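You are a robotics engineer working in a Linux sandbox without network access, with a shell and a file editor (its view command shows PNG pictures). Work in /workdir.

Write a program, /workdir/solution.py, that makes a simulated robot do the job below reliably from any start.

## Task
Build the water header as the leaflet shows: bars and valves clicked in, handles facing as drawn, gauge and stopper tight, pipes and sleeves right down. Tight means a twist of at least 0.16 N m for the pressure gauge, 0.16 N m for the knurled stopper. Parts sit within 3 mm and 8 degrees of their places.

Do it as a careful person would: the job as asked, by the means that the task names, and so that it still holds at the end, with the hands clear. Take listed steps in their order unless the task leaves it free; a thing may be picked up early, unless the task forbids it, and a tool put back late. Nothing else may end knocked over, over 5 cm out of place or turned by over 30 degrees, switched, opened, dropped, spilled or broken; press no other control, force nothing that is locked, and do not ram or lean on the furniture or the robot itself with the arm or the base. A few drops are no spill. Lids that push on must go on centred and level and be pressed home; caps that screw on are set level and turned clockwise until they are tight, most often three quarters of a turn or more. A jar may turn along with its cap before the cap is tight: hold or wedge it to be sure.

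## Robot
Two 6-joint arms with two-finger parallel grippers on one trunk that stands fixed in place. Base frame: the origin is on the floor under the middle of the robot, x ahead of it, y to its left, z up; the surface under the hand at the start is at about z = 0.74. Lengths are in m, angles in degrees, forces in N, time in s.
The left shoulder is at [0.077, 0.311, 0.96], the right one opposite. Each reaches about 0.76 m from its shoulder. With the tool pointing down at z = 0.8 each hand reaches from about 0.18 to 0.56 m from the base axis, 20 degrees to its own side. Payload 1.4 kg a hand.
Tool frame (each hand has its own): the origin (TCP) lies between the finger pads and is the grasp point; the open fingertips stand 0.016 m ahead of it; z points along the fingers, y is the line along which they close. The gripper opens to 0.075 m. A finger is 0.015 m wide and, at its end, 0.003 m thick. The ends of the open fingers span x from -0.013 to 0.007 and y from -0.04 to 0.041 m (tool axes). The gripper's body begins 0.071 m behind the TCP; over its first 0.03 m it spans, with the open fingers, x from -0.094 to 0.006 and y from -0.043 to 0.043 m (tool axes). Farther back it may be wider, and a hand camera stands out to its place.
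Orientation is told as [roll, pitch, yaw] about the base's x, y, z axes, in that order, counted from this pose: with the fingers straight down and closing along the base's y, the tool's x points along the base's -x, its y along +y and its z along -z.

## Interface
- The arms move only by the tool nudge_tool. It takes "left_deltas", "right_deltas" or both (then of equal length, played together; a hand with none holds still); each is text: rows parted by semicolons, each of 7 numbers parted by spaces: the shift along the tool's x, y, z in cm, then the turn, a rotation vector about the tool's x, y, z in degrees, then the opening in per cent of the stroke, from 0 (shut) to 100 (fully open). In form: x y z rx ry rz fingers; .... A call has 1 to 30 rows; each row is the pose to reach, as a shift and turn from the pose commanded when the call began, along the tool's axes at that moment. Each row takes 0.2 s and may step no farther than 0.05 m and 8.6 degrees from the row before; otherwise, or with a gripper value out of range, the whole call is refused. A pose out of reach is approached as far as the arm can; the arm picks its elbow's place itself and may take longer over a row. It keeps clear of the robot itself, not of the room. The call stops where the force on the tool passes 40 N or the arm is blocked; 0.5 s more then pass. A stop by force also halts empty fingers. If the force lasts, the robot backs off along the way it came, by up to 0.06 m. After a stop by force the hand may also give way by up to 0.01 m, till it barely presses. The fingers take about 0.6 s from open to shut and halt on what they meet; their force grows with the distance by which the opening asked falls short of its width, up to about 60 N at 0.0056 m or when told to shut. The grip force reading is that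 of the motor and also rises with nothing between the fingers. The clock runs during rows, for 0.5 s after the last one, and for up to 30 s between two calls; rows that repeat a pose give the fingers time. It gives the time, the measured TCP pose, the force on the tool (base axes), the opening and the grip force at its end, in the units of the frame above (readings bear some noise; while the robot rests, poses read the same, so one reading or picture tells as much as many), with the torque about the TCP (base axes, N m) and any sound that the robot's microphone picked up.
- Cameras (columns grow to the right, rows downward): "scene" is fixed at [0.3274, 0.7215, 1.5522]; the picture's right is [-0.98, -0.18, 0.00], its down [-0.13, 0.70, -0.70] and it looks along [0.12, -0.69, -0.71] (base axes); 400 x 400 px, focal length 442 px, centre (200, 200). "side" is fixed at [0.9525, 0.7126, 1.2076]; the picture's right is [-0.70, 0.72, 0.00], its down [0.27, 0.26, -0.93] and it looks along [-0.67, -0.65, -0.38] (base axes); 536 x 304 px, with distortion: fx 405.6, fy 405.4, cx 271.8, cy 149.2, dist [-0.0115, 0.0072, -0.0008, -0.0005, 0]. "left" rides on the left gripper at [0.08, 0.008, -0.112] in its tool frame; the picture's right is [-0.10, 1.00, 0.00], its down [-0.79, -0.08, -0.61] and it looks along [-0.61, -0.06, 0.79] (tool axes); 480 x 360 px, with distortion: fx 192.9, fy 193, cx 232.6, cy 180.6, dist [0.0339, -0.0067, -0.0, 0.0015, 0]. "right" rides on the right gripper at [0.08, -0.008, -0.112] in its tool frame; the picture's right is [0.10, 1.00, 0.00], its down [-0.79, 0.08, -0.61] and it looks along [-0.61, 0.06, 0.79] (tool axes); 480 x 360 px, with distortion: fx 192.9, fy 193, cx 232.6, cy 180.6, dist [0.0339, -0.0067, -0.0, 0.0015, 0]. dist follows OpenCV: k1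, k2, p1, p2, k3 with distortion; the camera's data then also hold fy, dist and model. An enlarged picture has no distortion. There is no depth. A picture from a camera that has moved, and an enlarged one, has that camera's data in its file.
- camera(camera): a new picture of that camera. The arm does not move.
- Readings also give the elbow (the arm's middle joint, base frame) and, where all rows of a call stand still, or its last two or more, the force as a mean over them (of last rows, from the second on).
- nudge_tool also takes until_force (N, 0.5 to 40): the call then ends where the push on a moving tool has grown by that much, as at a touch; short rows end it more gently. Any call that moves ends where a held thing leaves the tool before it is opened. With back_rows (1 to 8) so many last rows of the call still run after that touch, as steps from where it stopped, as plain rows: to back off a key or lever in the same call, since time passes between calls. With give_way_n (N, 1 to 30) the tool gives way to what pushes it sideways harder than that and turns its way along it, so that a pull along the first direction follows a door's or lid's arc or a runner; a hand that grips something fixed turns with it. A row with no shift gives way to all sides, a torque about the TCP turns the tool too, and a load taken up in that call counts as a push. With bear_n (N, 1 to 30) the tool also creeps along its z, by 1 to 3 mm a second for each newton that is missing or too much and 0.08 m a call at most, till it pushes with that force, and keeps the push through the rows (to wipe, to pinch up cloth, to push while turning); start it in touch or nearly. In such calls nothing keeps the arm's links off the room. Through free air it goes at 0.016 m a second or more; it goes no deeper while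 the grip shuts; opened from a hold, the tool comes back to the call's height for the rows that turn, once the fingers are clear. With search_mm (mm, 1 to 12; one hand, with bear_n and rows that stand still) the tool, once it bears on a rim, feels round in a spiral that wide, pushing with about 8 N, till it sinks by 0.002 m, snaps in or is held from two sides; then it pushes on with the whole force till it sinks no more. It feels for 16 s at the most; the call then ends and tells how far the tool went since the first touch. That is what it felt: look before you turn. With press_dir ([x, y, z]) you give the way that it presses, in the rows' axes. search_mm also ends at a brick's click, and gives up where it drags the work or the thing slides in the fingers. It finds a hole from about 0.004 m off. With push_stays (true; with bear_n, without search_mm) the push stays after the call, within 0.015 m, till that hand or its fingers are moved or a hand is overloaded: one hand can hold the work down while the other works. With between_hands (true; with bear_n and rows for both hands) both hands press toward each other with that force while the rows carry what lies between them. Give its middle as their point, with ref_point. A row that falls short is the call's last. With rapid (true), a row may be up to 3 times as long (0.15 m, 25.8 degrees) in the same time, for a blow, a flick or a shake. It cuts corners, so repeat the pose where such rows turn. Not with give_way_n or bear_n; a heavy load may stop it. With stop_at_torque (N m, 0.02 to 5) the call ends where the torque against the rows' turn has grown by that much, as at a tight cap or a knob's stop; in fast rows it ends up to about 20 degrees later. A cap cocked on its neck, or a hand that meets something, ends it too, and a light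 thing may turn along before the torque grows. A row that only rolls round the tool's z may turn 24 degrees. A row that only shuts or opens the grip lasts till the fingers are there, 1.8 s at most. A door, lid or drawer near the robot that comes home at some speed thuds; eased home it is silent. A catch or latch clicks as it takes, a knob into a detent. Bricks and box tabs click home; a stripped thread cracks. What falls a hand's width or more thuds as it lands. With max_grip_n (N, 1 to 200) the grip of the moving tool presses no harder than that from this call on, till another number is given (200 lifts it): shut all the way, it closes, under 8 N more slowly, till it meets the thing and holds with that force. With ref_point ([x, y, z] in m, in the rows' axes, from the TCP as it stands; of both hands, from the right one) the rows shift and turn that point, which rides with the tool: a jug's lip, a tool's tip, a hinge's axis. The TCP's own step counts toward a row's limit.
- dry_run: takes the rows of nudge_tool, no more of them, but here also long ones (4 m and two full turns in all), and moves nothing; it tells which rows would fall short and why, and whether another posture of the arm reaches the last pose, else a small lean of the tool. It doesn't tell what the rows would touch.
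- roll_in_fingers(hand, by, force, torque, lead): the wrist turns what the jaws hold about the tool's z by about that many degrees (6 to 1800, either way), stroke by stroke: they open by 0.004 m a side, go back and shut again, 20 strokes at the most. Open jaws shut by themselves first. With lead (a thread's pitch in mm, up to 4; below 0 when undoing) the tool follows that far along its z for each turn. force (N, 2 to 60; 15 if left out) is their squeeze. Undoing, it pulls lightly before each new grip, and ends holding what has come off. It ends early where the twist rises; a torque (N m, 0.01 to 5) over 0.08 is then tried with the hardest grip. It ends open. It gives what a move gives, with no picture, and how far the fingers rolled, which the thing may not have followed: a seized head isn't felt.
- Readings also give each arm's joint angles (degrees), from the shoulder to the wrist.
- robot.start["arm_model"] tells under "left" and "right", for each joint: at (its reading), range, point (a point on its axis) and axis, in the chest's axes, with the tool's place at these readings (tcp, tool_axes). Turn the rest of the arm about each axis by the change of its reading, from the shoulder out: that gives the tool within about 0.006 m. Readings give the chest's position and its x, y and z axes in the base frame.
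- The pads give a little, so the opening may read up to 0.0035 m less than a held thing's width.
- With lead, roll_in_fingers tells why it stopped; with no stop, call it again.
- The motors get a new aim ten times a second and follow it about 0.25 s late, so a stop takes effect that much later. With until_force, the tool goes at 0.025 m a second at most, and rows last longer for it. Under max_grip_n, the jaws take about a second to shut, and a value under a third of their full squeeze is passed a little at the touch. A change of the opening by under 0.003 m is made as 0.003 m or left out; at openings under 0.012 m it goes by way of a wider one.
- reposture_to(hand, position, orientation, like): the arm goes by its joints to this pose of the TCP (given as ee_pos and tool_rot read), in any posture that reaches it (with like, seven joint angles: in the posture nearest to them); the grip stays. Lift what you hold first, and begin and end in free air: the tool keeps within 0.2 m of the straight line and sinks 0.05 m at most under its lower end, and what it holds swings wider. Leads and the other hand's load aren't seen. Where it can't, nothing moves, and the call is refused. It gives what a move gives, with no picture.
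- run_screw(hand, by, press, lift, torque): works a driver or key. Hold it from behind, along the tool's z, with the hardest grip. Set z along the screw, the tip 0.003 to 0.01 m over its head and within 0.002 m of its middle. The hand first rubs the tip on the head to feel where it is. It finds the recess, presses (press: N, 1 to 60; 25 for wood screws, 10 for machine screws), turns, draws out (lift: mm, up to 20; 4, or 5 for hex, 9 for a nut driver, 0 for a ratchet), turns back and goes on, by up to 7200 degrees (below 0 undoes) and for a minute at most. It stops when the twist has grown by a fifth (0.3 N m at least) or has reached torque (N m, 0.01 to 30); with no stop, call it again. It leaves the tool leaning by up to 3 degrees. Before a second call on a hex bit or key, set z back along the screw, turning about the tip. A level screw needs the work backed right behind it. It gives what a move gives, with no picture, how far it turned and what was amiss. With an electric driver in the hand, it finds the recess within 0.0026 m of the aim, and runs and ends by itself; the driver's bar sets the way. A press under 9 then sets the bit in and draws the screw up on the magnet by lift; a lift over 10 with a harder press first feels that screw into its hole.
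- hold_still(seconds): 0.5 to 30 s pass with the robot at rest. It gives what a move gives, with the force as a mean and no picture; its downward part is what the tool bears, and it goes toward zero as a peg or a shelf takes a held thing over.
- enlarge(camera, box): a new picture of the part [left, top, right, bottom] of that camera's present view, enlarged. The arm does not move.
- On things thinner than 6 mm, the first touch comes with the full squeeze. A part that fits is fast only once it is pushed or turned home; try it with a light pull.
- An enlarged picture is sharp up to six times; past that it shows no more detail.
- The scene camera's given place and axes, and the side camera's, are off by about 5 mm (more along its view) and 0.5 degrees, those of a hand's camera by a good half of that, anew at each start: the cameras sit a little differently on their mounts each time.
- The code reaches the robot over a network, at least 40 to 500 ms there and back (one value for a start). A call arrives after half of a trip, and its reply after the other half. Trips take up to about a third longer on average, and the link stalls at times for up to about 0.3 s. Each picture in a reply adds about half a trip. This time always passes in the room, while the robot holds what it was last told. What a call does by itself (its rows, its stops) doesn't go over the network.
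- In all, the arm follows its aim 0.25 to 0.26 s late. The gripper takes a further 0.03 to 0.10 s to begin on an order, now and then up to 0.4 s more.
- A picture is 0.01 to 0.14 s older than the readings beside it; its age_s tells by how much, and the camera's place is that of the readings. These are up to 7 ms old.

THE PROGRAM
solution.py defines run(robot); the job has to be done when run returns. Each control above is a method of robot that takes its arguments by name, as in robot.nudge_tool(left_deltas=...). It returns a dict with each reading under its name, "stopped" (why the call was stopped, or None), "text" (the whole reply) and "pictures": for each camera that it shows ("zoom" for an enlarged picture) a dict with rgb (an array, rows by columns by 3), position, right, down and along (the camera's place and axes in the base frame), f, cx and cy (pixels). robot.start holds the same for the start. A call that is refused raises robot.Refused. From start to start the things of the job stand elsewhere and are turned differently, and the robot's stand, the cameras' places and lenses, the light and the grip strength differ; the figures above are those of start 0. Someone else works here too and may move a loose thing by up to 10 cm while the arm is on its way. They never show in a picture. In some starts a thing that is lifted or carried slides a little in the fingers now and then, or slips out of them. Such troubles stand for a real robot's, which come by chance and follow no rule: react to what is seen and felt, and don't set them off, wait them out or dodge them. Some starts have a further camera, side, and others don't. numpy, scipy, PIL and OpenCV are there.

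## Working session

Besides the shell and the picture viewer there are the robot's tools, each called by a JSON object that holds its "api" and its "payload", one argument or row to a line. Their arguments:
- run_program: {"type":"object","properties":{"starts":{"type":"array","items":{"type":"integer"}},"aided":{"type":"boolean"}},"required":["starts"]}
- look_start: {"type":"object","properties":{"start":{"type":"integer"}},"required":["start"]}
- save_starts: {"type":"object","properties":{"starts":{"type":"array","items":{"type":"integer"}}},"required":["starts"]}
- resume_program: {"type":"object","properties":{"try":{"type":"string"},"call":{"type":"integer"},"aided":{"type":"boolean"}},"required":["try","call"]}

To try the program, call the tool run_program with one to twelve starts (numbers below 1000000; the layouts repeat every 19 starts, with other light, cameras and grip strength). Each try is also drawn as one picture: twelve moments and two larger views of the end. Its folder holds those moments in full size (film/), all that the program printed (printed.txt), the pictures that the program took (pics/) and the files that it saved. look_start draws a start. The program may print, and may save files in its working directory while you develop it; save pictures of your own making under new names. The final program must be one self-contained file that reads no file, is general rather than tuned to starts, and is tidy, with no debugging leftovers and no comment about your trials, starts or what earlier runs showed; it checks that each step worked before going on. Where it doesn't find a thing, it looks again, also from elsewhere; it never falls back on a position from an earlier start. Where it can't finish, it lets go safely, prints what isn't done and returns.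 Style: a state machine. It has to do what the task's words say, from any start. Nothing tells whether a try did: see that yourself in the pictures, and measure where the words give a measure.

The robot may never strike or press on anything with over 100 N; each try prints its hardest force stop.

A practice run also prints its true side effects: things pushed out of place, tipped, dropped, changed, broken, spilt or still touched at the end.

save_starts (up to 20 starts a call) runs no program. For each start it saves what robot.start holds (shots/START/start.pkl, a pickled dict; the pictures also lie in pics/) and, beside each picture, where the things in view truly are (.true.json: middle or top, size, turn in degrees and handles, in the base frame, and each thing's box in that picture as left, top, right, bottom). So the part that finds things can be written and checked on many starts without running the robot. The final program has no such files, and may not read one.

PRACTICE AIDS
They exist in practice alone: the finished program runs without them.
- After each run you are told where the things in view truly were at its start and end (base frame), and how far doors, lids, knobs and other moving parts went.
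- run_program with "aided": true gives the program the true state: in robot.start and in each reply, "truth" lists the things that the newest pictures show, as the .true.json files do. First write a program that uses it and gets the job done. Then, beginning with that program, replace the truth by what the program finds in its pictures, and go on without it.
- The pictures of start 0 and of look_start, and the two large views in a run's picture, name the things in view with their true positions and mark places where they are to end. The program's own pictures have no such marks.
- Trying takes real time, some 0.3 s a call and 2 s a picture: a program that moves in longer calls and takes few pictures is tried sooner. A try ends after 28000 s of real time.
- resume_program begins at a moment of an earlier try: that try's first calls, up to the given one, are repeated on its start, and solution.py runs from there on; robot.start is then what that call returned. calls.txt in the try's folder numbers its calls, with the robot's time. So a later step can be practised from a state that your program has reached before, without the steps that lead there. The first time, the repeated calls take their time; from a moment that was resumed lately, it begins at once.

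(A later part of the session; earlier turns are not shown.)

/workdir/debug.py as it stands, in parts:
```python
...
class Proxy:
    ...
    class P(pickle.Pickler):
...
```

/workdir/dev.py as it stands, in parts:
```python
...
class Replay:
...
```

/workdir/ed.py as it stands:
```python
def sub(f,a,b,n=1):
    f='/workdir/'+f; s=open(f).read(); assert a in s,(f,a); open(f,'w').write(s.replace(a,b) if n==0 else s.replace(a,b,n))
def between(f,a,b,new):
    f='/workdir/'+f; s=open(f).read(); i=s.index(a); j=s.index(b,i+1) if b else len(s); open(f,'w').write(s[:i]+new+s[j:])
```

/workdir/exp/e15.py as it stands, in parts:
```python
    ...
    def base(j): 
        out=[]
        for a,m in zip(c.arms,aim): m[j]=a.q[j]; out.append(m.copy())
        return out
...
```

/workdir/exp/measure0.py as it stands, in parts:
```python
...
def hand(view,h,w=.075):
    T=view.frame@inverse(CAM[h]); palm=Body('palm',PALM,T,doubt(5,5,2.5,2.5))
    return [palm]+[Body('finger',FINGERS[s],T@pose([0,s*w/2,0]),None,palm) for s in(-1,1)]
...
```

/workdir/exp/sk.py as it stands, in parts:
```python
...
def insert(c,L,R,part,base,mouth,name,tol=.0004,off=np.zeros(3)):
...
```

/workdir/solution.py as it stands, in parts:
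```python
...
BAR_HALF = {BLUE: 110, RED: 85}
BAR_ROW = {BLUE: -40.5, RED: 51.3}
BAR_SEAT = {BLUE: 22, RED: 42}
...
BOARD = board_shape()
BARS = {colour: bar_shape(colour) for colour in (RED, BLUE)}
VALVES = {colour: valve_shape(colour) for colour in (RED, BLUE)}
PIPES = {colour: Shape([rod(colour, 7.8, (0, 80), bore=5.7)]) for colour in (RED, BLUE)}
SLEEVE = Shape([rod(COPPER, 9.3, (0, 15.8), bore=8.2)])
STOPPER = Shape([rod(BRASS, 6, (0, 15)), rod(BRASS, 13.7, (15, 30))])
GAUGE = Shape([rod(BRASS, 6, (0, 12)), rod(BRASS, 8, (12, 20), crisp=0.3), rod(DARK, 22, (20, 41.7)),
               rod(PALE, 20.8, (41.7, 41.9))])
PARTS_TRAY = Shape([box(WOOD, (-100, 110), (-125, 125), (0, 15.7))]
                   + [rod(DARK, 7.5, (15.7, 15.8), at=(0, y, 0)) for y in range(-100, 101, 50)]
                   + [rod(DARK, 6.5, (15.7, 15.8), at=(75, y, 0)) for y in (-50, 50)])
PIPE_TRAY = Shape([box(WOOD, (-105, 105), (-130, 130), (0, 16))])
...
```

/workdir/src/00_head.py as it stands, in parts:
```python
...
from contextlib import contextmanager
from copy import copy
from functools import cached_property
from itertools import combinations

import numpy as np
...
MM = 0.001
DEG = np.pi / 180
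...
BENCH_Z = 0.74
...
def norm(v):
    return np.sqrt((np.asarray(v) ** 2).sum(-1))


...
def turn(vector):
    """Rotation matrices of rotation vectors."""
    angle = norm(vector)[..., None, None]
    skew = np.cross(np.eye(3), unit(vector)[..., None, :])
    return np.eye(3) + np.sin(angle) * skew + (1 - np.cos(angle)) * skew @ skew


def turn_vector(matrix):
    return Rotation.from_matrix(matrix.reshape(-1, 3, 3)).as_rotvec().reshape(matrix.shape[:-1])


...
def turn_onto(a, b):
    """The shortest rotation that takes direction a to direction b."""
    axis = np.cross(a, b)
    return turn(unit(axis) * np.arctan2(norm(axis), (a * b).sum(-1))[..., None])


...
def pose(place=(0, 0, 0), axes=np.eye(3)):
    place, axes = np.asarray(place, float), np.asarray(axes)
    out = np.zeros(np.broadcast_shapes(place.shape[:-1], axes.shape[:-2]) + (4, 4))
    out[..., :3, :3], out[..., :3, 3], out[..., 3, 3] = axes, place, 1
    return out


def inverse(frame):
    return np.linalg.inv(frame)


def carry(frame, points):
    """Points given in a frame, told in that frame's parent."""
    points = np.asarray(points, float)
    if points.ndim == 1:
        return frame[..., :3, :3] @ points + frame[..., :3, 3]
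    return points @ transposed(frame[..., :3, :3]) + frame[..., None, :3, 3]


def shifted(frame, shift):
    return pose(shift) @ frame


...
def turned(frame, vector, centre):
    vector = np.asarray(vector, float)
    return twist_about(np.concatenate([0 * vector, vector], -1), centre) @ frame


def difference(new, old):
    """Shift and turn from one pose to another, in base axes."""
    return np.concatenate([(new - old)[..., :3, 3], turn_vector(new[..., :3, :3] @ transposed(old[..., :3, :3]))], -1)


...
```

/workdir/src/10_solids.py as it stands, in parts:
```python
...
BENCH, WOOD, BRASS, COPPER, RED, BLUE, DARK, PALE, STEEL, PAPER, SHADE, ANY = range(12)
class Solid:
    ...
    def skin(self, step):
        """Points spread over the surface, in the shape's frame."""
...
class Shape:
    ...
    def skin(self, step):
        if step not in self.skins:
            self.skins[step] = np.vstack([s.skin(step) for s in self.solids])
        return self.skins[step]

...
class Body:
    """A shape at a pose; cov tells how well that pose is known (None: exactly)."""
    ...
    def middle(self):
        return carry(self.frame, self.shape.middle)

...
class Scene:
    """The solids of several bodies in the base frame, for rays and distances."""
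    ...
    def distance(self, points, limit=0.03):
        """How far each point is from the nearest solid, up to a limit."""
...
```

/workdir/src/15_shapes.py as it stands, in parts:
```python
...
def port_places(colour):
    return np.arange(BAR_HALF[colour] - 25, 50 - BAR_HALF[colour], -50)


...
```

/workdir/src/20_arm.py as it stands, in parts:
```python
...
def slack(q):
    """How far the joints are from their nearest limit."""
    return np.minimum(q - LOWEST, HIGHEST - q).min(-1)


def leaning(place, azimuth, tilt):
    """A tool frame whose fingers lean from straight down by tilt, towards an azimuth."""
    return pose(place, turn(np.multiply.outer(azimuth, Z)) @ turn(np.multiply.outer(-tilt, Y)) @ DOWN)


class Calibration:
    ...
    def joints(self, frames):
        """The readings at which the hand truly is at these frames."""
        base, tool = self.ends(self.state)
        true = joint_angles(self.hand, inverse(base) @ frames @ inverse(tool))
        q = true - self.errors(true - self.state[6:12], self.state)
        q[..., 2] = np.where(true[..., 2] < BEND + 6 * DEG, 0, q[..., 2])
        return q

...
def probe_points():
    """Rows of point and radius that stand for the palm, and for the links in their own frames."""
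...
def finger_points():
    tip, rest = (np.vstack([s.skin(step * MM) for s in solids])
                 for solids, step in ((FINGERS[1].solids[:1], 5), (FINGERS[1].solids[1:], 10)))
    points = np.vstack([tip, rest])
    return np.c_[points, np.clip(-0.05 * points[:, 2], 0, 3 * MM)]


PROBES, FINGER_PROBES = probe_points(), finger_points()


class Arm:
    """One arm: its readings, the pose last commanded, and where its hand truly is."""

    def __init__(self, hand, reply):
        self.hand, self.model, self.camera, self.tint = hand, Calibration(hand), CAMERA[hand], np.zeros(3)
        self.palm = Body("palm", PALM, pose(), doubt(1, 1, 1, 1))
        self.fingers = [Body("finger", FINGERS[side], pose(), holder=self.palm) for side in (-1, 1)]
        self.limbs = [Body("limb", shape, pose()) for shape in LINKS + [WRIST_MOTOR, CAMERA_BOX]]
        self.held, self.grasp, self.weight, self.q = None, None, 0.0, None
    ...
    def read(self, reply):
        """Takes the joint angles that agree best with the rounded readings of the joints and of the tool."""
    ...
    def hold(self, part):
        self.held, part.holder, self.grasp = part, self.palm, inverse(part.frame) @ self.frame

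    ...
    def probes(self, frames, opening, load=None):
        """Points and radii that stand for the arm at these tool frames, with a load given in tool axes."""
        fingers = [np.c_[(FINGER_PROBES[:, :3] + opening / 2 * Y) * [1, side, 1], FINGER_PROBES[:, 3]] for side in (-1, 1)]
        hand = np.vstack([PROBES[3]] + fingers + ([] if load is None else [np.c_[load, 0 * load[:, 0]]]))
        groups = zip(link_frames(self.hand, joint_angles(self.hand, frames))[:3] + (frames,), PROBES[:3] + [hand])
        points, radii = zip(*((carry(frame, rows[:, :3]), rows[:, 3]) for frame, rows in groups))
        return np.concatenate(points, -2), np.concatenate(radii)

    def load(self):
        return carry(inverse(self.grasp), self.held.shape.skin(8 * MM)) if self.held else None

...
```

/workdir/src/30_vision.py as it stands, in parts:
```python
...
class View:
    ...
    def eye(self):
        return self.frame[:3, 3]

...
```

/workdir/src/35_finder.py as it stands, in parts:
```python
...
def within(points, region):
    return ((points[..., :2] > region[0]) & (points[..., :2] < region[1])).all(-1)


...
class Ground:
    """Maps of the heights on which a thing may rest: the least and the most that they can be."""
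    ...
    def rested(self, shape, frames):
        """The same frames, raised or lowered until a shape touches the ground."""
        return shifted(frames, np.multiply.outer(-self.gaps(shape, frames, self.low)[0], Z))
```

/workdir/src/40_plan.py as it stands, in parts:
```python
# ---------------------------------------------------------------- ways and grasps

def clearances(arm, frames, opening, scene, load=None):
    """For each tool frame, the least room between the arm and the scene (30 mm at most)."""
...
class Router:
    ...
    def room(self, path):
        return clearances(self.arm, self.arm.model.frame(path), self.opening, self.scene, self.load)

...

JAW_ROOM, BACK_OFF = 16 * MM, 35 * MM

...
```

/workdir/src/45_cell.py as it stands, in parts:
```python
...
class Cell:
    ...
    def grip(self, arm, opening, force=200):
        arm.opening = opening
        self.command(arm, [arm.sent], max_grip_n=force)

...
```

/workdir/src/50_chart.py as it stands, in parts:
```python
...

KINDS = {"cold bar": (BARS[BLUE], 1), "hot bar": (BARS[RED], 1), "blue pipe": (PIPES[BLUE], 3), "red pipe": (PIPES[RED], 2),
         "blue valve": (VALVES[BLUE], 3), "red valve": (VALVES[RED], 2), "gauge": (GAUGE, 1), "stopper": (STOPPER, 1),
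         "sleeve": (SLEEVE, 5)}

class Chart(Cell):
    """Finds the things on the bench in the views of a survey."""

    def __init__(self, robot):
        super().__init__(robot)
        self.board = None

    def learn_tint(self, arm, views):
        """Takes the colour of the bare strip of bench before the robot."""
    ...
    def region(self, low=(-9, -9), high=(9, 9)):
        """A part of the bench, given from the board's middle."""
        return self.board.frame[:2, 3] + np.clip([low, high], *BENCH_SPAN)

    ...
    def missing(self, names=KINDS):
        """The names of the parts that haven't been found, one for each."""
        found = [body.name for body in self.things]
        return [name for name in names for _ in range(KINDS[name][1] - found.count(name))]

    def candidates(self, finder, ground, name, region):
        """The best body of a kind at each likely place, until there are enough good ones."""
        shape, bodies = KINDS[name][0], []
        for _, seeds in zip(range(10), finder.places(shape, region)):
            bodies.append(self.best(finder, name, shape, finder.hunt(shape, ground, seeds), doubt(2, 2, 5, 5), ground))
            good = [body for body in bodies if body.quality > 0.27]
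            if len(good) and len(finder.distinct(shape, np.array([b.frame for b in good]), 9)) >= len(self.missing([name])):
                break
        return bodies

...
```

View /workdir/start0/pics/000_scene.png

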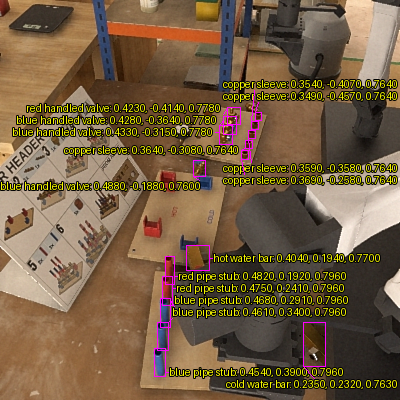

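```bash
cd /workdir && cat > tmp/e.py <<'E'
from ed import *
between('src/20_arm.py','PROBES, FINGER_PROBES = probe_points(), finger_points()','class Arm:','''PROBES, FINGER_PROBES = probe_points(), finger_points()


def hand_probes(opening):
    """Rows of point and radius that stand for a hand with its fingers at an opening."""
    return np.vstack([PROBES[3]] + [(FINGER_PROBES + [0, opening / 2, 0, 0]) * [1, side, 1, 1] for side in (-1, 1)])


''')
between('src/20_arm.py','        fingers = [np.c_[(FINGER_PROBES','        groups = zip(link_frames','''        hand = np.vstack([hand_probes(opening)] + ([] if load is None else [np.c_[load, 0 * load[:, 0]]]))
''')
between('src/40_plan.py','JAW_ROOM, BACK_OFF = 16',None,'')
sub('src/40_plan.py','ways and grasps','ways')
between('src/50_chart.py','KINDS = {','class Chart','\n')
sub('src/50_chart.py','KINDS[name][1]','KINDS[name].count')
sub('src/50_chart.py','KINDS[name][0]','KINDS[name].shape')
sub('src/00_head.py','from copy import copy\n','from copy import copy\nfrom dataclasses import dataclass\nfrom enum import Enum\n')
E
PYTHONPATH=. python tmp/e.py
cat > src/42_kinds.py <<'E'
# ---------------------------------------------------------------- the parts and how they are held

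JAW_ROOM, BACK_OFF, LIFT = 16 * MM, 35 * MM, 40 * MM
SPINS = pose(axes=turn(np.outer(np.arange(24) * 15 * DEG, Z)))


@dataclass
class Fitting:
    """How a part goes into its seat.

    depth: from the mouth to home; play: how far it may be off at the mouth;
    levers: how much its turns about x, y and z count toward that; pushes: the forces to try.
    """
    depth: float
    play: float
    levers: tuple
    pushes: tuple = ()
    threaded: bool = False


@dataclass
class Kind:
    """A kind of part.

    holds: rows of y, z, width and depth in the fingers (mm) of round places to grip, each with a cost;
    lean: how far from upright it may be let go and still right itself.
    """
    shape: Shape
    count: int
    weight: float
    squeeze: float
    holds: tuple
    lean: float
    fitting: Fitting

    @cached_property
    def grips(self):
        """Tool frames in the part's frame that touch it with the pads alone, with their widths and costs."""
        scene, found = Scene([Body("", self.shape, pose())]), []
        tilts = np.arange(-125, 126, 5) if self.shape.round else np.r_[-120:20:10, 20:60:5, 60:121:10]
        spins = SPINS[:1] if self.shape.round else SPINS
        for *sizes, cost in self.holds:
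            y, z, width, depth = np.array(sizes) * MM
            frames = leaning(0 * Z, 0.0, tilts * DEG) @ pose([4 * MM - depth / 4, 0, -depth])
            frames = shifted(spins[:, None] @ frames, [0, y, z]).reshape(-1, 4, 4)
            shut, ajar, wide = (scene.distance(carry(frames, hand_probes(width + gap)[:, :3])).min(1)
                                for gap in (MM, 8 * MM, JAW_ROOM))
            costs = cost + np.clip(1 - np.minimum(ajar, wide) / (3 * MM), 0, 1)
            keep = np.minimum(shut, wide) > 0
            found.append((frames[keep], np.full(keep.sum(), width), costs[keep]))
        return tuple(map(np.concatenate, zip(*found)))

    @cached_property
    def twins(self):
        """The frames, told in the part's own, in which it fills the same room; upside down ones come last."""
        if self.shape.reversible:
            return np.concatenate([SPINS, turned(SPINS, np.pi * Y, self.shape.middle)])
        return SPINS if self.shape.round else SPINS[:1]


CLIP = Fitting(18.5 * MM, 0.8 * MM, (0.02, 0.012, 0.09), (14, 22, 28, 34, 40))
THREAD = Fitting(11 * MM, 0.5 * MM, (0.015, 0.015, 0.002), threaded=True)
PORT = Fitting(13 * MM, 0.5 * MM, (0.012, 0.012, 0.008), (10, 18, 24, 30, 36))
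BARB = Fitting(19.4 * MM, 0.6 * MM, (0.012, 0.012, 0.002), (8, 14, 20, 26, 32))
SLIDE = Fitting(80 * MM, 0.28 * MM, (0.005, 0.005, 0.002))
PIPE_HOLDS = ((0, 40, 15.6, 0, 0), (0, 62, 15.6, 3, 0.3), (0, 62, 15.6, 11, 1.5))
VALVE_HOLDS = ((0, 41, 23.6, 3, 0), (0, 42, 23.6, 9, 0.5), (0, 60, 11.2, 9, 1.5))
KINDS = {"cold bar": Kind(BARS[BLUE], 1, 4.4, 200, ((-15, 25, 23.2, 9, 0), (35, 25, 23.2, 9, 0.7)), 20 * DEG, CLIP),
         "hot bar": Kind(BARS[RED], 1, 3.5, 200, ((10, 25, 23.2, 9, 0), (60, 25, 23.2, 9, 3)), 20 * DEG, CLIP),
         "blue pipe": Kind(PIPES[BLUE], 3, 0.1, 40, PIPE_HOLDS, 0, BARB),
         "red pipe": Kind(PIPES[RED], 2, 0.1, 40, PIPE_HOLDS, 0, BARB),
         "blue valve": Kind(VALVES[BLUE], 3, 0.8, 200, VALVE_HOLDS, 0, PORT),
         "red valve": Kind(VALVES[RED], 2, 0.8, 200, VALVE_HOLDS, 0, PORT),
         "gauge": Kind(GAUGE, 1, 0.8, 30, ((0, 32, 46.6, 4, 0), (0, 33, 46.6, 9, 0.5)), 0, THREAD),
         "stopper": Kind(STOPPER, 1, 0.5, 30, ((0, 24, 27.4, 6, 0), (0, 24, 27.4, 10, 0.5)), 0, THREAD),
         "sleeve": Kind(SLEEVE, 5, 0.1, 25, ((0, 12, 18.6, 10, 0), (0, 9, 18.6, 11.5, 0.5)), 22 * DEG, SLIDE)}


class Seat:
    """A place for a part, on the board or on the part in another seat; stage is its step in the leaflet."""

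    def __init__(self, name, stage, base, place):
        self.name, self.stage, self.base, self.place = name, stage, base, pose(np.array(place) * MM)
        self.fitting, self.part, self.done = KINDS[name].fitting, None, False
        self.failures = 0

    @property
    def carrier(self):
        return self.base.part if isinstance(self.base, Seat) else self.base

    @property
    def home(self):
        return self.carrier.frame @ self.place

    def sunk(self, depth):
        """The frame of a part that has gone so far into the mouth."""
        return self.home @ pose((self.fitting.depth - depth) * Z)

    def depth(self, part):
        return -carry(inverse(self.sunk(0)), part.frame[:3, 3])[2]


def leaflet(board):
    """The seats in the order of the leaflet's steps; within a step the rear row comes first."""
    seats = []
    for colour, bar, plug, hue in ((RED, "hot bar", "stopper", "red"), (BLUE, "cold bar", "gauge", "blue")):
        clips = Seat(bar, 1, board, (BAR_ROW[colour], 0, BAR_SEAT[colour] + 13.5))
        seats += [clips, Seat(plug, 2, clips, (0, 25 - BAR_HALF[colour], 17))]
        for y in port_places(colour):
            port = Seat(hue + " valve", 3, clips, (0, y, 15))
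            barb = Seat(hue + " pipe", 4, port, (0, 0, 48))
            seats += [port, barb, Seat("sleeve", 5, barb, (0, 0, 0))]
    return sorted(seats, key=lambda seat: seat.stage)


@dataclass
class Move:
    """An arm takes a part, thought of as being at the frame start, by a grip, and brings it to the frame end.

    stand is the frame in which the part comes to rest on the bench; it is None if the move ends in the seat.
    """
    cost: float
    arm: Arm
    part: Body
    start: np.ndarray
    grip: np.ndarray
    width: float
    end: np.ndarray
    stand: np.ndarray


class Spot:
    """Frames at which a part may be taken or let go, and what that costs for each arm and grip."""

    def __init__(self, planner, frames, extra=0.0, stand=None, exact=False):
        self.planner, self.frames, self.extra, self.stand = planner, frames, extra, stand
        self.assess(exact)

    def assess(self, exact):
        self.exact, self.table = exact, self.planner.costs(self.frames, exact)
        self.giving = (self.table + np.reshape(self.extra, (-1, 1))).min(0)
        self.taking = self.table[:len(self.planner.kind.twins[:len(SPINS)])].min(0)

    def frame(self, column):
        return self.frames[(self.table[:, column] + self.extra).argmin()]


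class Planner:
    """Chooses the arms, the grips and the stopovers on the bench that take a part to its seat."""

    STOPOVER = 4.0

    def __init__(self, cell, part, shunned):
        self.cell, self.part, self.kind, self.shunned = cell, part, KINDS[part.name], shunned
        self.scene = Scene([body for body in cell.things if body is not part])

    def costs(self, frames, exact):
        """For each frame of the part, the cost of each arm's grips; unless exact, only the bench is in the way."""
        grips, widths, costs = self.kind.grips
        table = np.full((len(frames), len(self.cell.arms), len(grips)), np.inf)
        for width in np.unique(widths):
            rows, columns = np.nonzero((frames[:, 2, :3] @ grips[:, :3, 2].T < -0.25) & (widths == width))
            tools, probes = frames[rows] @ grips[columns], hand_probes(width + JAW_ROOM)
            above = (tools[:, 2, :3] @ probes[:, :3].T - probes[:, 3]).min(1) + tools[:, 2, 3] - BENCH_Z
            for i, arm in enumerate(self.cell.arms):
                some = np.nonzero(above > 0)[0]
                cost = self.grip_costs(arm, tools[some], above[some], width + JAW_ROOM if exact else None)
                table[rows[some], i, columns[some]] = cost + costs[columns[some]]
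        return table.reshape(len(frames), -1)

    def grip_costs(self, arm, tools, room, opening):
        q = arm.model.joints(tools)
        free = slack(q)
        if opening:
            backed = tools @ pose(-BACK_OFF * Z)
            for frames in (backed, shifted(tools, LIFT * Z)):
                free = np.minimum(free, slack(arm.model.joints(frames)) + 2 * DEG)
            for frames, allowance in ((tools, 0), (backed, 3 * MM)):
                some = (free > 5 * DEG) & (room > 0)
                room[some] = np.minimum(room[some], clearances(arm, frames[some], opening, self.scene) - allowance)
        cost = (4 * np.clip(1 - room / (9 * MM), 0, 1) ** 2 + 4 * np.clip(1 - free / (25 * DEG), 0, 1) ** 2
                + (1 + tools[:, 2, 2]) + 0.3 * abs(q[:, 4:]).sum(1))
        for other, tool in self.shunned:
            if other is arm and len(tools):
                gaps = difference(tools, tool)
                cost += 3 * (norm(gaps[:, :3]) < 0.03) * np.clip(1 - norm(gaps[:, 3:]) / (30 * DEG), 0, 1)
        return np.where((free > 5 * DEG) & (room > 0), cost, np.inf)

    def stations(self):
        """Free places on the bench before the board where the part can stand."""
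        shape, spots = self.kind.shape, []
        leans = [0.0] + [self.kind.lean, -self.kind.lean] * bool(self.kind.lean)
        twins = self.kind.twins[:len(SPINS)]
        axes = np.concatenate([twins @ pose(axes=turn(lean * Y)) for lean in leans])
        axes = shifted(axes, np.outer(-carry(axes, shape.hull)[..., 2].min(1), Z))
        extra = np.repeat(1.0 * np.array(leans, bool), len(twins))
        for x in (-0.245, -0.2, -0.155):
            for y in np.arange(-0.24, 0.25, 0.08):
                for spin in SPINS[:1] if shape.round else SPINS[::2]:
                    frames = shifted(spin @ axes, [self.cell.board.frame[0, 3] + x, y, BENCH_Z])
                    points = carry(frames[0], shape.skin(8 * MM)) * [1, 1, 0] + (BENCH_Z + 0.02) * Z
                    if within(points, self.cell.region()).all() and self.scene.distance(points).min() > 0.019:
                        spots.append(Spot(self, frames, extra, frames[0]))
        return spots

    def goal(self, seat):
        """The spot at which the hand leaves the part in its seat; steady, upright hands push best."""
        frame = seat.home if seat.fitting.pushes or seat.fitting.threaded else seat.sunk(8 * MM)
        spot = Spot(self, frame @ self.kind.twins[:len(SPINS)], exact=True)
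        if seat.fitting.threaded:
            spot.table = np.mean([np.roll(spot.table, i, 0) for i in range(4)], 0)
        spot.table = 2 * spot.table
        spot.giving = spot.table.min(0)
        return spot

    def move(self, seat):
        """The first move on the cheapest way to a seat, or to the bench if there is none; None if there is no way."""
        start = Spot(self, self.part.frame @ self.kind.twins, exact=True)
        taking = start.table.min(0)
        ends = [] if seat is None else [self.goal(seat)]
        direct = min([(taking + end.giving).min() for end in ends], default=np.inf)
        spots = self.stations() if direct > self.STOPOVER + 3 and np.isfinite(taking).any() else []
        while True:
            cost, column, chain = self.cheapest(taking, spots, ends or spots)
            if not np.isfinite(cost):
                return None
            if all(spot.exact for spot in chain):
                break
            for spot in chain:
                if not spot.exact:
                    spot.assess(True)
        grips, widths, _ = self.kind.grips
        side, index = divmod(column, len(grips))
        return Move(cost, self.cell.arms[side], self.part, start.frame(column), grips[index], widths[index],
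                    chain[0].frame(column), chain[0].stand)

    def cheapest(self, taking, spots, ends):
        """The cost, the first grip and the spots of the cheapest way with three stopovers at most."""
        if not ends:
            return np.inf, 0, []
        table = np.array([end.giving for end in ends])
        ahead, chains = table.min(0), [[ends[i]] for i in table.argmin(0)]
        takings, givings = np.array([spot.taking for spot in spots]), np.array([spot.giving for spot in spots])
        for _ in range(3 if spots else 0):
            onward = takings + ahead
            table = givings + onward.min(1)[:, None] + self.STOPOVER
            nexts, better = onward.argmin(1), table.min(0) < ahead
            chains = [[spots[i]] + chains[nexts[i]] if gain else chain
                      for i, gain, chain in zip(table.argmin(0), better, chains)]
            ahead = np.minimum(ahead, table.min(0))
        column = (taking + ahead).argmin()
        return (taking + ahead)[column], column, chains[column]
E
cat > exp/t_plan.py <<'E'
exec(open('/workdir/dev.py').read())
def desc(T):
    z=T[:3,2]; t=np.arccos(np.clip(-z[2],-1,1))/DEG
    return 'a%.0f t%.0f'%(np.arctan2(z[1],z[0])/DEG,t*(1 if T[2,0]<0.01 else -1))
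def scene(n):
    start,_=pickle.load(open('/workdir/data/sv/%d.pkl'%n,'rb')); c=Chart(Replay(start)); S=pickle.load(open('/workdir/data/scene%d.pkl'%n,'rb'))
    shapes=[BOARD,RACK,LEAFLET,PIPE_TRAY,PARTS_TRAY]
    for i,(name,F) in enumerate(S[2:]):
        b=Body(name,shapes[i] if i<5 else KINDS[name].shape,F); c.things.append(b)
        if i>=5:
            if b.shape.reversible and F[2,2]<0: b.frame=F=F@KINDS[name].twins[24]
            if F[2,2]>.96 and b.shape.round: b.frame=turned(F,turn_vector(turn_onto(F[:3,2],Z)),b.middle)
            if b.shape.reversible and F[2,2]>.96: b.frame=Ground(c.things[:7]).rested(b.shape,b.frame[None])[0]
    c.board=c.things[2]; return c
def job(n):
    c=scene(n); seats=leaflet(c.board); used=[]; out=[]; t0=time.time()
    for seat in seats:
        if seat.carrier is None: continue
        parts=[b for b in c.things if b.name==seat.name and b not in used]; best=None
        for p in sorted(parts,key=lambda b:(b.frame[2,2]<.9,b.middle[0]+abs(b.middle[1]))):
            best=Planner(c,p,[]).move(seat)
            if best: break
        if not best: out.append('%s NONE(%d)'%(seat.name,len(parts))); 
        else:
            s='%s %.0f:'%(seat.name[:1]+seat.name.split()[-1][:2],best.cost)
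            for k in range(5):
                m=best; s+=' %s%.0f[%s>%s%s]'%(m.arm.hand[0],m.width*1e3,desc(m.start@m.grip),desc(m.end@m.grip),'~' if m.end[2,2]<.98 else '')
                if m.stand is None: break
                p.frame=m.stand; best=Planner(c,p,[]).move(seat)
                if not best: s+=' LOST'; break
            if VERB or k or m.cost>8: out.append(s)
        if parts: p.frame=seat.home; seat.part=p; used.append(p)
    print(n,'%.0fs'%(time.time()-t0),' | '.join(out),flush=True)
VERB=len(sys.argv)==2
if __name__=='__main__':
    for n in map(int,sys.argv[1:]): job(n)
E
OMP_NUM_THREADS=1 python exp/t_plan.py 17
```

```text
17 14s hba 2: l23[a-8 t30>a-15 t30] | cba 8: l23[a164 t-11>a-30 t60~] l23[a45 t-20>a-105 t-20] | sst 3: r27[a-0 t45>a60 t45] | gga 0: r47[a14 t20>a60 t20] | rva 4: r24[a30 t60>a30 t60] | red valve NONE(1) | bva 1: l24[a-17 t34>a-15 t35] | bva 2: r24[a14 t40>a15 t40] | bva 1: r24[a15 t35>a15 t35] | rpi 1: l16[a15 t35>a-15 t35] | rpi 1: l16[a15 t45>a0 t45] | bpi 0: l16[a15 t20>a-15 t20] | bpi 1: l16[a15 t20>a-15 t20] | bpi 1: l16[a30 t20>a-15 t20] | ssl 2: l19[a-45 t35>a-15 t35] | ssl 2: l19[a-60 t40>a-15 t40] | ssl 2: l19[a-60 t35>a-15 t35] | ssl 3: l19[a-60 t50>a-15 t50] | ssl 3: r19[a-0 t40>a45 t40]
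```

```bash
cd /workdir; ./T exp/t_plan.py
```

```text
0 23s hba 8: r23[a21 t50>a150 t-40] l23[a-75 t30>a-47 t30] | cba 7: l23[a-169 t-19>a-132 t51~] r23[a60 t10>a28 t10] | rva 10: r11[a-16 t39>a-75 t-50] l24[a-90 t35>a-2 t35] | blue valve NONE(1)
1 34s hot bar NONE(1) | cba 10: l23[a-157 t-21>a-150 t50~] l23[a-45 t10>a-75 t10] | rva 11: r11[a-4 t29>a-75 t-60] l24[a-90 t30>a-0 t30] | ssl 9: r19[a91 t25>a30 t3~] l19[a-60 t30>a-30 t30]
2 11s cba 6: r23[a52 t58>a120 t-40] r23[a15 t10>a45 t10]
3 12s cba 5: r23[a21 t50>a150 t-40] l23[a-60 t10>a-31 t10] | sleeve NONE(1)
4 14s hot bar NONE(1) | cba 6: l23[a58 t45>a127 t-31~] l23[a-60 t10>a-32 t10] | red valve NONE(1) | ssl 9: r19[a90 t-10>a-150 t-10] l19[a-60 t35>a-17 t35]
5 19s cba 8: l23[a108 t-31>a-0 t35~] l23[a90 t10>a-91 t10] | red valve NONE(1) | ssl 9: r19[a-104 t26>a104 t-65]
6 18s hba 13: l23[a7 t29>a-150 t-40~] r23[a75 t35>a46 t35] | cba 7: l23[a97 t-23>a-132 t51~] l23[a-15 t10>a-44 t10] | stopper NONE(1) | rva 13: r11[a-27 t30>a135 t-60] r24[a75 t40>a16 t40]
7 18s hot bar NONE(1) | cba 8: l23[a171 t-11>a-150 t35~] l23[a-60 t10>a-90 t10] | red valve NONE(1) | bva 7: r24[a-96 t12>a0 t0] l24[a-75 t10>a-15 t10]
8 7s cba 7: l23[a-165 t31>a-136 t-34~] l23[a-30 t20>a-29 t20] | sst 7: r27[a-24 t36>a-150 t-20] l27[a-60 t40>a1 t40] | red valve NONE(1) | blue valve NONE(0)
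9 20s hba 7: l23[a35 t49>a150 t-20~] l23[a-60 t20>a-31 t20] | cba 5: r23[a31 t50>a135 t-40] l23[a-60 t10>a-31 t10] | rva 10: r11[a2 t30>a-45 t-60] l24[a-60 t25>a-1 t25]
10 15s cba 6: r23[a100 t51>a135 t-40] r23[a30 t10>a58 t10] | red valve NONE(1)
11 21s hot bar NONE(1) | cba 11: l23[a-152 t-22>a-150 t50~] l23[a-45 t10>a-76 t10] | ssl 9: r19[a75 t20>a-150 t-2~] l19[a-60 t35>a-16 t35]
12 10s cba 7: l23[a-35 t41>a173 t-31~] l23[a-60 t10>a-30 t10] | red valve NONE(1)
13 15s hba 8: l23[a-5 t40>a150 t-30~] l23[a-60 t25>a-30 t25] | cba 8: l23[a101 t-24>a-132 t51~] l23[a-45 t10>a-75 t10] | rva 13: r11[a-46 t51>a120 t-40] r24[a45 t40>a15 t40]
14 14s hba 8: l23[a5 t50>a-150 t-40] r23[a75 t25>a46 t25] | cba 7: l23[a-98 t-39>a-135 t50] r23[a60 t10>a31 t10] | rva 12: r11[a-40 t31>a-45 t-60] r24[a-45 t25>a16 t25] | sleeve NONE(0)
15 11s hot bar NONE(1) | cba 7: r23[a40 t52>a127 t-31~] l23[a-60 t10>a-28 t10] | red valve NONE(1)
16 9s hot bar NONE(1) | cold bar NONE(1) | red valve NONE(1) | sleeve NONE(1)
17 7s cba 8: l23[a164 t-11>a-30 t60~] l23[a45 t-20>a-105 t-20] | red valve NONE(1)
18 19s hba 8: l23[a7 t51>a150 t-20~] l23[a-60 t25>a-29 t25] | cba 5: r23[a18 t55>a150 t-30] l23[a-60 t10>a-29 t10] | red valve NONE(1)
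```

```bash
cd /workdir && cat > tmp/e.py <<'E'
from ed import *
f='src/42_kinds.py'
between(f,'        for *sizes, cost in self.holds:','            shut, ajar','''        for hold in self.holds:
            y, z, width, depth = np.array(hold.sizes) * MM
            frames = leaning(0 * Z, 0.0, tilts * DEG) @ pose([4 * MM - depth / 4, 0, -depth])
            ways = pose(axes=turn(np.pi / 2 * X)) @ SPINS[::12] if hold.flats else spins
            frames = shifted(ways[:, None] @ frames, [0, y, z]).reshape(-1, 4, 4)
''')
E
python - <<'E'
import sys; sys.path.insert(0,'/workdir')
from ed import *
f='src/42_kinds.py'
between(f,'        for *sizes, cost in self.holds:','            shut, ajar','''        for y, z, width, depth, cost in np.array(self.holds) * [MM, MM, MM, MM, 1]:
            frames = leaning(0 * Z, 0.0, tilts * DEG) @ pose([4 * MM - depth / 4, 0, -depth])
            ways = spins if z else SPINS[::12, None] @ pose(axes=turn(np.pi / 2 * Y)) @ SPINS[6::12]
            ways = spins if z else (pose(axes=turn(np.outer([-1, 1], np.pi / 2 * Y)))[:, None] @ SPINS[6::12])
            frames = shifted(ways.reshape(-1, 1, 4, 4) @ frames, [0, y, z]).reshape(-1, 4, 4)
''')
sub(f,'''            ways = spins if z else SPINS[::12, None] @ pose(axes=turn(np.pi / 2 * Y)) @ SPINS[6::12]
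            ways = spins if z else (pose(axes=turn(np.outer([-1, 1], np.pi / 2 * Y)))[:, None] @ SPINS[6::12])
            frames = shifted(ways.reshape(-1, 1, 4, 4) @ frames''','''            frames = shifted((spins if z else flats).reshape(-1, 1, 4, 4) @ frames''')
sub(f,'''        spins = SPINS[:1] if self.shape.round else SPINS
''','''        spins = SPINS[:1] if self.shape.round else SPINS
        flats = pose(axes=turn(np.outer([-1, 1], np.pi / 2 * Y)))[:, None] @ SPINS[6::12]
''')
sub(f,'''    holds: rows of y, z, width and depth in the fingers (mm) of round places to grip, each with a cost;
''','''    holds: the places to grip, as rows of y, z, width and depth in the fingers (mm), and a cost;
    they are round, but those at z = 0 are the top and the bottom of a bar;
''')
between(f,'KINDS = {"cold bar"','         "blue pipe"','''COLD_HOLDS = ((-15, 25, 23.2, 9, 0), (35, 25, 23.2, 9, 0.7), (10, 0, 26.9, 14, 0.5), (-45, 0, 26.9, 9, 2))
HOT_HOLDS = ((10, 25, 23.2, 9, 0), (60, 25, 23.2, 9, 3), (-20, 0, 26.9, 9, 0.5))
KINDS = {"cold bar": Kind(BARS[BLUE], 1, 4.4, 200, COLD_HOLDS, 20 * DEG, CLIP),
         "hot bar": Kind(BARS[RED], 1, 3.5, 200, HOT_HOLDS, 20 * DEG, CLIP),
''')
between(f,'    def stations(self):','    def goal(self','''    def stations(self, posture, leans):
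        """Free places on the bench before the board where the part can rest in a posture, and be let go with leans."""
        shape, twins, spots = self.kind.shape, self.kind.twins[:len(SPINS)], []
        axes = np.concatenate([pose(axes=posture) @ twins @ pose(axes=turn(lean * Y)) for lean in leans])
        axes = shifted(axes, np.outer(-carry(axes, shape.hull)[..., 2].min(1), Z))
        extra = np.repeat(1.0 * np.array(leans, bool), len(twins))
        for x, y in product((-0.245, -0.2, -0.155), np.arange(-0.24, 0.25, 0.08)):
            for spin in SPINS[:1] if shape.round and posture[2, 2] > 0.9 else SPINS[::2]:
                frames = shifted(spin @ axes, [self.cell.board.frame[0, 3] + x, y, BENCH_Z])
                points = carry(frames[0], shape.skin(8 * MM)) * [1, 1, 0] + (BENCH_Z + 0.02) * Z
                if within(points, self.cell.region()).all() and self.scene.distance(points).min() > 0.019:
                    spots.append(Spot(self, frames, extra, frames[0]))
        return spots

    def stopovers(self):
        """The stations for the part when upright and, if it is lying, when it lies as it does."""
        lean, postures = self.kind.lean, self.kind.shape.postures
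        present = postures[(postures[:, 2] @ self.part.frame[2, :3]).argmax()]
        return (self.stations(np.eye(3), (0, lean, -lean) if lean else (0,))
                + (self.stations(present, (0,)) if present[2, 2] < 0.9 else []))

''')
sub(f,'spots = self.stations() if','spots = self.stopovers() if')
sub('src/00_head.py','import combinations','import combinations, product')
E
sed -i "s/'~' if m.end\[2,2\]<.98 else ''/'_' if m.end[2,2]<.5 else '~' if m.end[2,2]<.98 else ''/; s/if VERB or k or m.cost>8/if VERB or k>(seat.stage==1) or m.cost>9/" exp/t_plan.py; ./T exp/t_plan.py
```

```text
0 26s rva 10: r11[a-16 t39>a-75 t-50] l24[a-90 t35>a-2 t35] | bva 16: r24[a130 t-25>a-90 t-10_] l24[a90 t-20>a-2 t70]
1 39s hba 13: l27[a120 t-2>a-150 t0_] r23[a-150 t-10>a90 t60~] l23[a-120 t25>a-30 t25] | rva 11: r11[a-4 t29>a-75 t-60] l24[a-90 t30>a-0 t30] | ssl 9: r19[a91 t25>a30 t3~] l19[a-60 t30>a-30 t30]
2 11s 
3 13s sleeve NONE(1)
4 21s hba 14: l27[a-143 t-2>a60 t0_] r23[a60 t50>a150 t-40] l23[a-60 t25>a-32 t25] | rva 17: r24[a-58 t-22>a-90 t-20_] r24[a90 t-35>a-2 t55] | ssl 9: r19[a90 t-10>a-150 t-10] l19[a-60 t35>a-17 t35]
5 19s red valve NONE(1)
6 20s sst 14: r27[a-18 t27>a60 t25_] l27[a-120 t-35>a-14 t55] | rva 13: r11[a-27 t30>a135 t-60] r24[a75 t40>a16 t40]
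7 24s hba 18: l27[a-100 t10>a-60 t10_] r23[a-150 t-10>a90 t60~] l23[a-120 t25>a-30 t25] | red valve NONE(1) | bva 7: r24[a-96 t12>a0 t0] l24[a-75 t10>a-15 t10]
8 9s sst 7: r27[a-24 t36>a-150 t-20] l27[a-60 t40>a1 t40] | red valve NONE(1) | blue valve NONE(0)
9 20s rva 10: r11[a2 t30>a-45 t-60] l24[a-60 t25>a-1 t25]
10 17s rva 24: r11[a18 t33>a36 t33_] r11[a-120 t-20>a88 t70]
11 26s hba 13: l27[a-158 t2>a60 t0_] r23[a60 t50>a150 t-40] l23[a-60 t20>a-31 t20] | ssl 9: r19[a75 t20>a-150 t-2~] l19[a-60 t35>a-16 t35]
12 10s red valve NONE(1)
13 15s rva 13: r11[a-46 t51>a120 t-40] r24[a45 t40>a15 t40]
14 14s rva 12: r11[a-40 t31>a-45 t-60] r24[a-45 t25>a16 t25] | sleeve NONE(0)
15 14s hba 19: l23[a-1 t10>a-120 t10_] r23[a60 t50>a150 t-40] l23[a-60 t25>a-28 t25] | red valve NONE(1)
16 24s hba 13: l27[a86 t0>a60 t0_] r23[a60 t50>a150 t-40] l23[a-60 t20>a-29 t20] | cba 13: l27[a62 t17>a-60 t10_] r23[a-150 t-20>a150 t50~] l23[a-60 t10>a-29 t10] | red valve NONE(1) | ssl 12: r19[a144 t-6>a-60 t0_] r19[a-150 t-15>a46 t75]
17 8s red valve NONE(1)
18 18s red valve NONE(1)
```

```bash
cd /workdir && cat > tmp/t.py <<'E'
exec(open('/workdir/exp/t_plan.py').read().split('VERB=')[0])
for n in (5,7,8,12,15,16,17,18):
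    c=scene(n); p=[b for b in c.things if b.name=='red valve' and b.frame[2,2]<.5][0]; P=Planner(c,p,[])
    for ex in (False,True):
        s=Spot(P,p.frame[None],exact=ex); G,W,C=P.kind.grips; t=s.taking; idx=np.argsort(t)[:4]
        print(n,ex,(p.middle*1e3).round(),np.isfinite(t).sum(),['%.1f w%.0f %s'%(t[i],W[i%len(G)]*1e3,desc(p.frame@G[i%len(G)])) for i in idx if np.isfinite(t[i])])
    print('   room',P.scene.distance(carry(p.frame,p.shape.skin(.004))+[0,0,.01]).min(), 'low',carry(p.frame,p.shape.hull)[:,2].min())
print(len(G),[(W==w).sum() for w in np.unique(W)])
E
python tmp/t.py
```

```text
5 False [ 534. -433.  753.] 0 []
5 True [ 534. -433.  753.] 0 []
   room 0.009796569 low 0.7397965852017114
7 False [ 656. -421.  751.] 0 []
7 True [ 656. -421.  751.] 0 []
   room 0.008676657 low 0.738676667035874
8 False [ 588. -434.  751.] 3 ['5.2 w11 a-4 t15', '5.7 w11 a31 t-18', '6.8 w11 a-93 t30']
8 True [ 588. -434.  751.] 0 []
   room 0.007163832 low 0.7371638336256172
12 False [ 551. -474.  758.] 25 ['2.4 w24 a65 t-9', '2.5 w24 a60 t-19', '2.6 w24 a59 t-29', '2.6 w24 a59 t-34']
12 True [ 551. -474.  758.] 0 []
   room 0.010279307 low 0.7402792934998721
15 False [ 493. -456.  756.] 5 ['4.2 w11 a-152 t3', '4.3 w11 a-71 t10', '5.2 w11 a-62 t20', '5.4 w11 a37 t12']
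15 True [ 493. -456.  756.] 1 ['6.2 w11 a-59 t30']
   room 0.008731136 low 0.7387311621265757
16 False [ 629. -384.  751.] 0 []
16 True [ 629. -384.  751.] 0 []
   room 0.0086131785 low 0.7386131961363861
17 False [ 514. -432.  759.] 41 ['2.6 w24 a51 t-34', '2.6 w24 a52 t-29', '2.8 w24 a54 t-19', '3.2 w11 a54 t-19']
17 True [ 514. -432.  759.] 1 ['7.7 w11 a-43 t28']
   room 0.01121355 low 0.7412135212355003
18 False [ 570. -443.  758.] 6 ['4.1 w11 a-68 t22', '4.2 w11 a-67 t32', '4.5 w11 a-66 t42', '4.6 w24 a18 t14']
18 True [ 570. -443.  758.] 1 ['4.1 w11 a-68 t22']
   room 0.011094281 low 0.741094268380298
1034 [np.int64(576), np.int64(458)]
```

```bash
cd /workdir && python - <<'E'
import sys; sys.path.insert(0,'/workdir')
from ed import *
f='src/42_kinds.py'
sub(f,'JAW_ROOM, BACK_OFF, LIFT = 16 * MM, 35 * MM, 40 * MM','BACK_OFF, LIFT = 35 * MM, 40 * MM')
sub(f,'rows of y, z, width and depth in the fingers (mm), and a cost;','rows of y, z, width, opening and depth in the fingers (mm), and a cost;')
sub(f,'with their widths and costs','with their widths, openings and costs')
sub(f,'for y, z, width, depth, cost in np.array(self.holds) * [MM, MM, MM, MM, 1]:','for y, z, width, opening, depth, cost in np.array(self.holds) * [MM, MM, MM, MM, MM, 1]:')
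between(f,'            shut, ajar, wide =','            costs = cost','''            shut, ajar, wide = (scene.distance(carry(frames, hand_probes(gap)[:, :3])).min(1)
                                for gap in (width + MM, width + 8 * MM, opening))
''')
sub(f,'found.append((frames[keep], np.full(keep.sum(), width), costs[keep]))','found.append((frames[keep], np.full(keep.sum(), width), np.full(keep.sum(), opening), costs[keep]))')
between(f,'PIPE_HOLDS =','class Seat','''COLD_HOLDS = ((-15, 25, 23.2, 39, 9, 0), (35, 25, 23.2, 39, 9, 0.7), (10, 0, 26.9, 43, 14, 0.5), (-45, 0, 26.9, 43, 9, 2))
HOT_HOLDS = ((10, 25, 23.2, 39, 9, 0), (60, 25, 23.2, 39, 9, 3), (-20, 0, 26.9, 43, 9, 0.5))
VALVE_HOLDS = ((0, 41, 23.6, 39, 3, 0), (0, 43, 23.6, 39, 9, 0.5), (0, 60, 11.2, 27, 9, 1.5), (0, 58, 11.2, 22, 12, 3),
               (0, 5, 14, 27, 11.5, 2), (0, 45, 23.6, 35, 12, 3))
PIPE_HOLDS = ((0, 40, 15.6, 32, 0, 0), (0, 62, 15.6, 32, 3, 0.3), (0, 62, 15.6, 27, 12, 2.5))
GAUGE_HOLDS = ((0, 32, 46.6, 62, 4, 0), (0, 33, 46.6, 62, 9, 0.5))
STOPPER_HOLDS = ((0, 24, 27.4, 43, 6, 0), (0, 24, 27.4, 43, 10, 0.5), (0, 22.5, 27.4, 39, 12, 2.5))
SLEEVE_HOLDS = ((0, 12, 18.6, 34, 10, 0), (0, 9, 18.6, 34, 11.5, 0.5), (0, 8, 18.6, 29, 12.5, 2.5))
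KINDS = {"cold bar": Kind(BARS[BLUE], 1, 4.4, 200, COLD_HOLDS, 20 * DEG, CLIP),
         "hot bar": Kind(BARS[RED], 1, 3.5, 200, HOT_HOLDS, 20 * DEG, CLIP),
         "blue pipe": Kind(PIPES[BLUE], 3, 0.1, 40, PIPE_HOLDS, 0, BARB),
         "red pipe": Kind(PIPES[RED], 2, 0.1, 40, PIPE_HOLDS, 0, BARB),
         "blue valve": Kind(VALVES[BLUE], 3, 0.8, 200, VALVE_HOLDS, 0, PORT),
         "red valve": Kind(VALVES[RED], 2, 0.8, 200, VALVE_HOLDS, 0, PORT),
         "gauge": Kind(GAUGE, 1, 0.8, 30, GAUGE_HOLDS, 0, THREAD),
         "stopper": Kind(STOPPER, 1, 0.5, 30, STOPPER_HOLDS, 0, THREAD),
         "sleeve": Kind(SLEEVE, 5, 0.1, 25, SLEEVE_HOLDS, 22 * DEG, SLIDE)}


''')
between(f,'        grips, widths, costs = self.kind.grips','            above =','''        grips, _, openings, costs = self.kind.grips
        table = np.full((len(frames), len(self.cell.arms), len(grips)), np.inf)
        for opening in np.unique(openings):
            rows, columns = np.nonzero((frames[:, 2, :3] @ grips[:, :3, 2].T < -0.25) & (openings == opening))
            tools, probes = frames[rows] @ grips[columns], hand_probes(opening)
''')
sub(f,'width + JAW_ROOM if exact else None','opening if exact else None')
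sub(f,'grips, widths, _ = self.kind.grips','grips, widths, openings, _ = self.kind.grips')
sub(f,'grips[index], widths[index],\n                    chain','grips[index], widths[index],\n                    openings[index], chain')
sub(f,'    width: float\n','    width: float\n    opening: float\n')
sub('exp/t_plan.py',"            if b.shape.reversible and F[2,2]>.96:","            if 'bar' not in name and (F[2,2]<.5 or b.shape.reversible) and b.middle[2]<.762+(F[2,2]>.96):")
E
./T exp/t_plan.py | sed 's/[hc]ba [^|]*|//g'
```

```text
0 32s rva 10: r11[a-16 t39>a-75 t-50] l24[a-90 t35>a-2 t35] | bva 16: r24[a130 t-25>a-90 t-10_] l24[a90 t-20>a-2 t70]
1 47s  rva 11: r24[a-3 t49>a-75 t-40] l24[a-90 t30>a-0 t30] | ssl 9: r19[a91 t25>a30 t3~] l19[a-60 t30>a-30 t30]
2 13s 
3 17s sleeve NONE(1)
4 25s  rva 17: r14[a-36 t-15>a-120 t-10_] l24[a60 t-20>a-2 t70] | ssl 9: r19[a90 t-10>a-150 t-10] l19[a-60 t35>a-17 t35]
5 32s rva 15: r11[a4 t43>a90 t-50] l24[a0 t30>a-1 t30] | ssl 9: r19[a-104 t26>a104 t-65]
6 27s sst 15: r27[a-18 t27>a60 t25_] l27[a-120 t-35>a-14 t55] | rva 13: r11[a-27 t30>a135 t-60] r24[a75 t40>a16 t40]
7 34s  rva 20: r14[a-33 t32>a60 t30_] r11[a-120 t-20>a90 t70] | bva 7: r24[a-96 t12>a0 t0] l24[a-75 t10>a-15 t10]
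8 15s sst 7: r27[a-24 t36>a-150 t-20] l27[a-60 t40>a1 t40] | rva 21: r14[a-38 t-18>a-34 t-18_] r11[a125 t-25>a76 t70] | blue valve NONE(0)
9 29s rva 12: r11[a2 t30>a-45 t-60] l24[a-60 t25>a-1 t25]
10 23s rva 22: r11[a-51 t27>a-60 t30_] r11[a-150 t-20>a88 t70]
11 33s  ssl 9: r19[a75 t20>a-150 t-2~] l19[a-60 t35>a-16 t35]
12 16s rva 19: r14[a-37 t-14>a-0 t30_] l24[a90 t-30>a0 t60]
13 24s rva 13: r11[a-46 t51>a120 t-40] r24[a45 t40>a15 t40]
14 21s rva 12: r11[a-40 t31>a-45 t-60] r24[a-45 t25>a16 t25] | sleeve NONE(0)
15 21s  rva 18: r11[a-95 t26>a60 t20_] l24[a-120 t-35>a2 t55]
16 40s   rva 13: r11[a-14 t31>a-45 t-60] l24[a-120 t25>a1 t25] | ssl 12: r19[a144 t-6>a-60 t0_] r19[a-150 t-15>a46 t75]
17 13s rva 16: r11[a9 t-39>a45 t60] l24[a0 t35>a0 t35]
18 27s rva 16: r11[a-43 t35>a-60 t-60] l24[a-60 t30>a1 t30]
```

```bash
cd /workdir && cat > tmp/t.py <<'E'
exec(open('/workdir/exp/t_plan.py').read().split('VERB=')[0])
c=scene(3)
for p in c.things:
    if p.name=='sleeve':
        s=Spot(Planner(c,p,[]),p.frame@KINDS['sleeve'].twins,exact=True); print((p.middle*1e3).round(),p.frame[2,2],s.table.min())
E
python tmp/t.py; python exp/t_plan.py 3
```

```text
[ 397. -210.  764.] 1.0 0.5071224297449795
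[496. -46. 760.] 1.0000000000000002 1.0418302314726366
[ 360. -386.  764.] 1.0 0.3471427322270362
[ 369. -337.  764.] 0.9999999999999999 0.37931670733293543
[ 378. -287.  764.] 1.0 0.4196294423539193
3 27s hba 1: l23[a-21 t25>a-31 t25] | cba 5: r23[a21 t50>a150 t-40] l23[a-60 t10>a-31 t10] | sst 3: r27[a-0 t50>a59 t50] | gga 2: r47[a-0 t55>a59 t55] | rva 2: r24[a4 t44>a14 t45] | rva 1: r24[a4 t39>a14 t40] | bva 1: l24[a-26 t50>a-16 t50] | bva 1: r24[a5 t25>a14 t25] | bva 1: r24[a4 t20>a14 t20] | rpi 1: l16[a15 t40>a-16 t40] | rpi 1: l16[a15 t45>a-1 t45] | bpi 1: l16[a30 t25>a-31 t25] | bpi 1: l16[a15 t20>a-16 t20] | bpi 1: l16[a15 t20>a-76 t20] | ssl 2: l19[a-60 t35>a-16 t35] | ssl 3: l19[a-60 t50>a-31 t50] | ssl 3: r19[a-30 t40>a44 t40] | ssl 2: r19[a-15 t30>a44 t30] | sleeve NONE(1)
```

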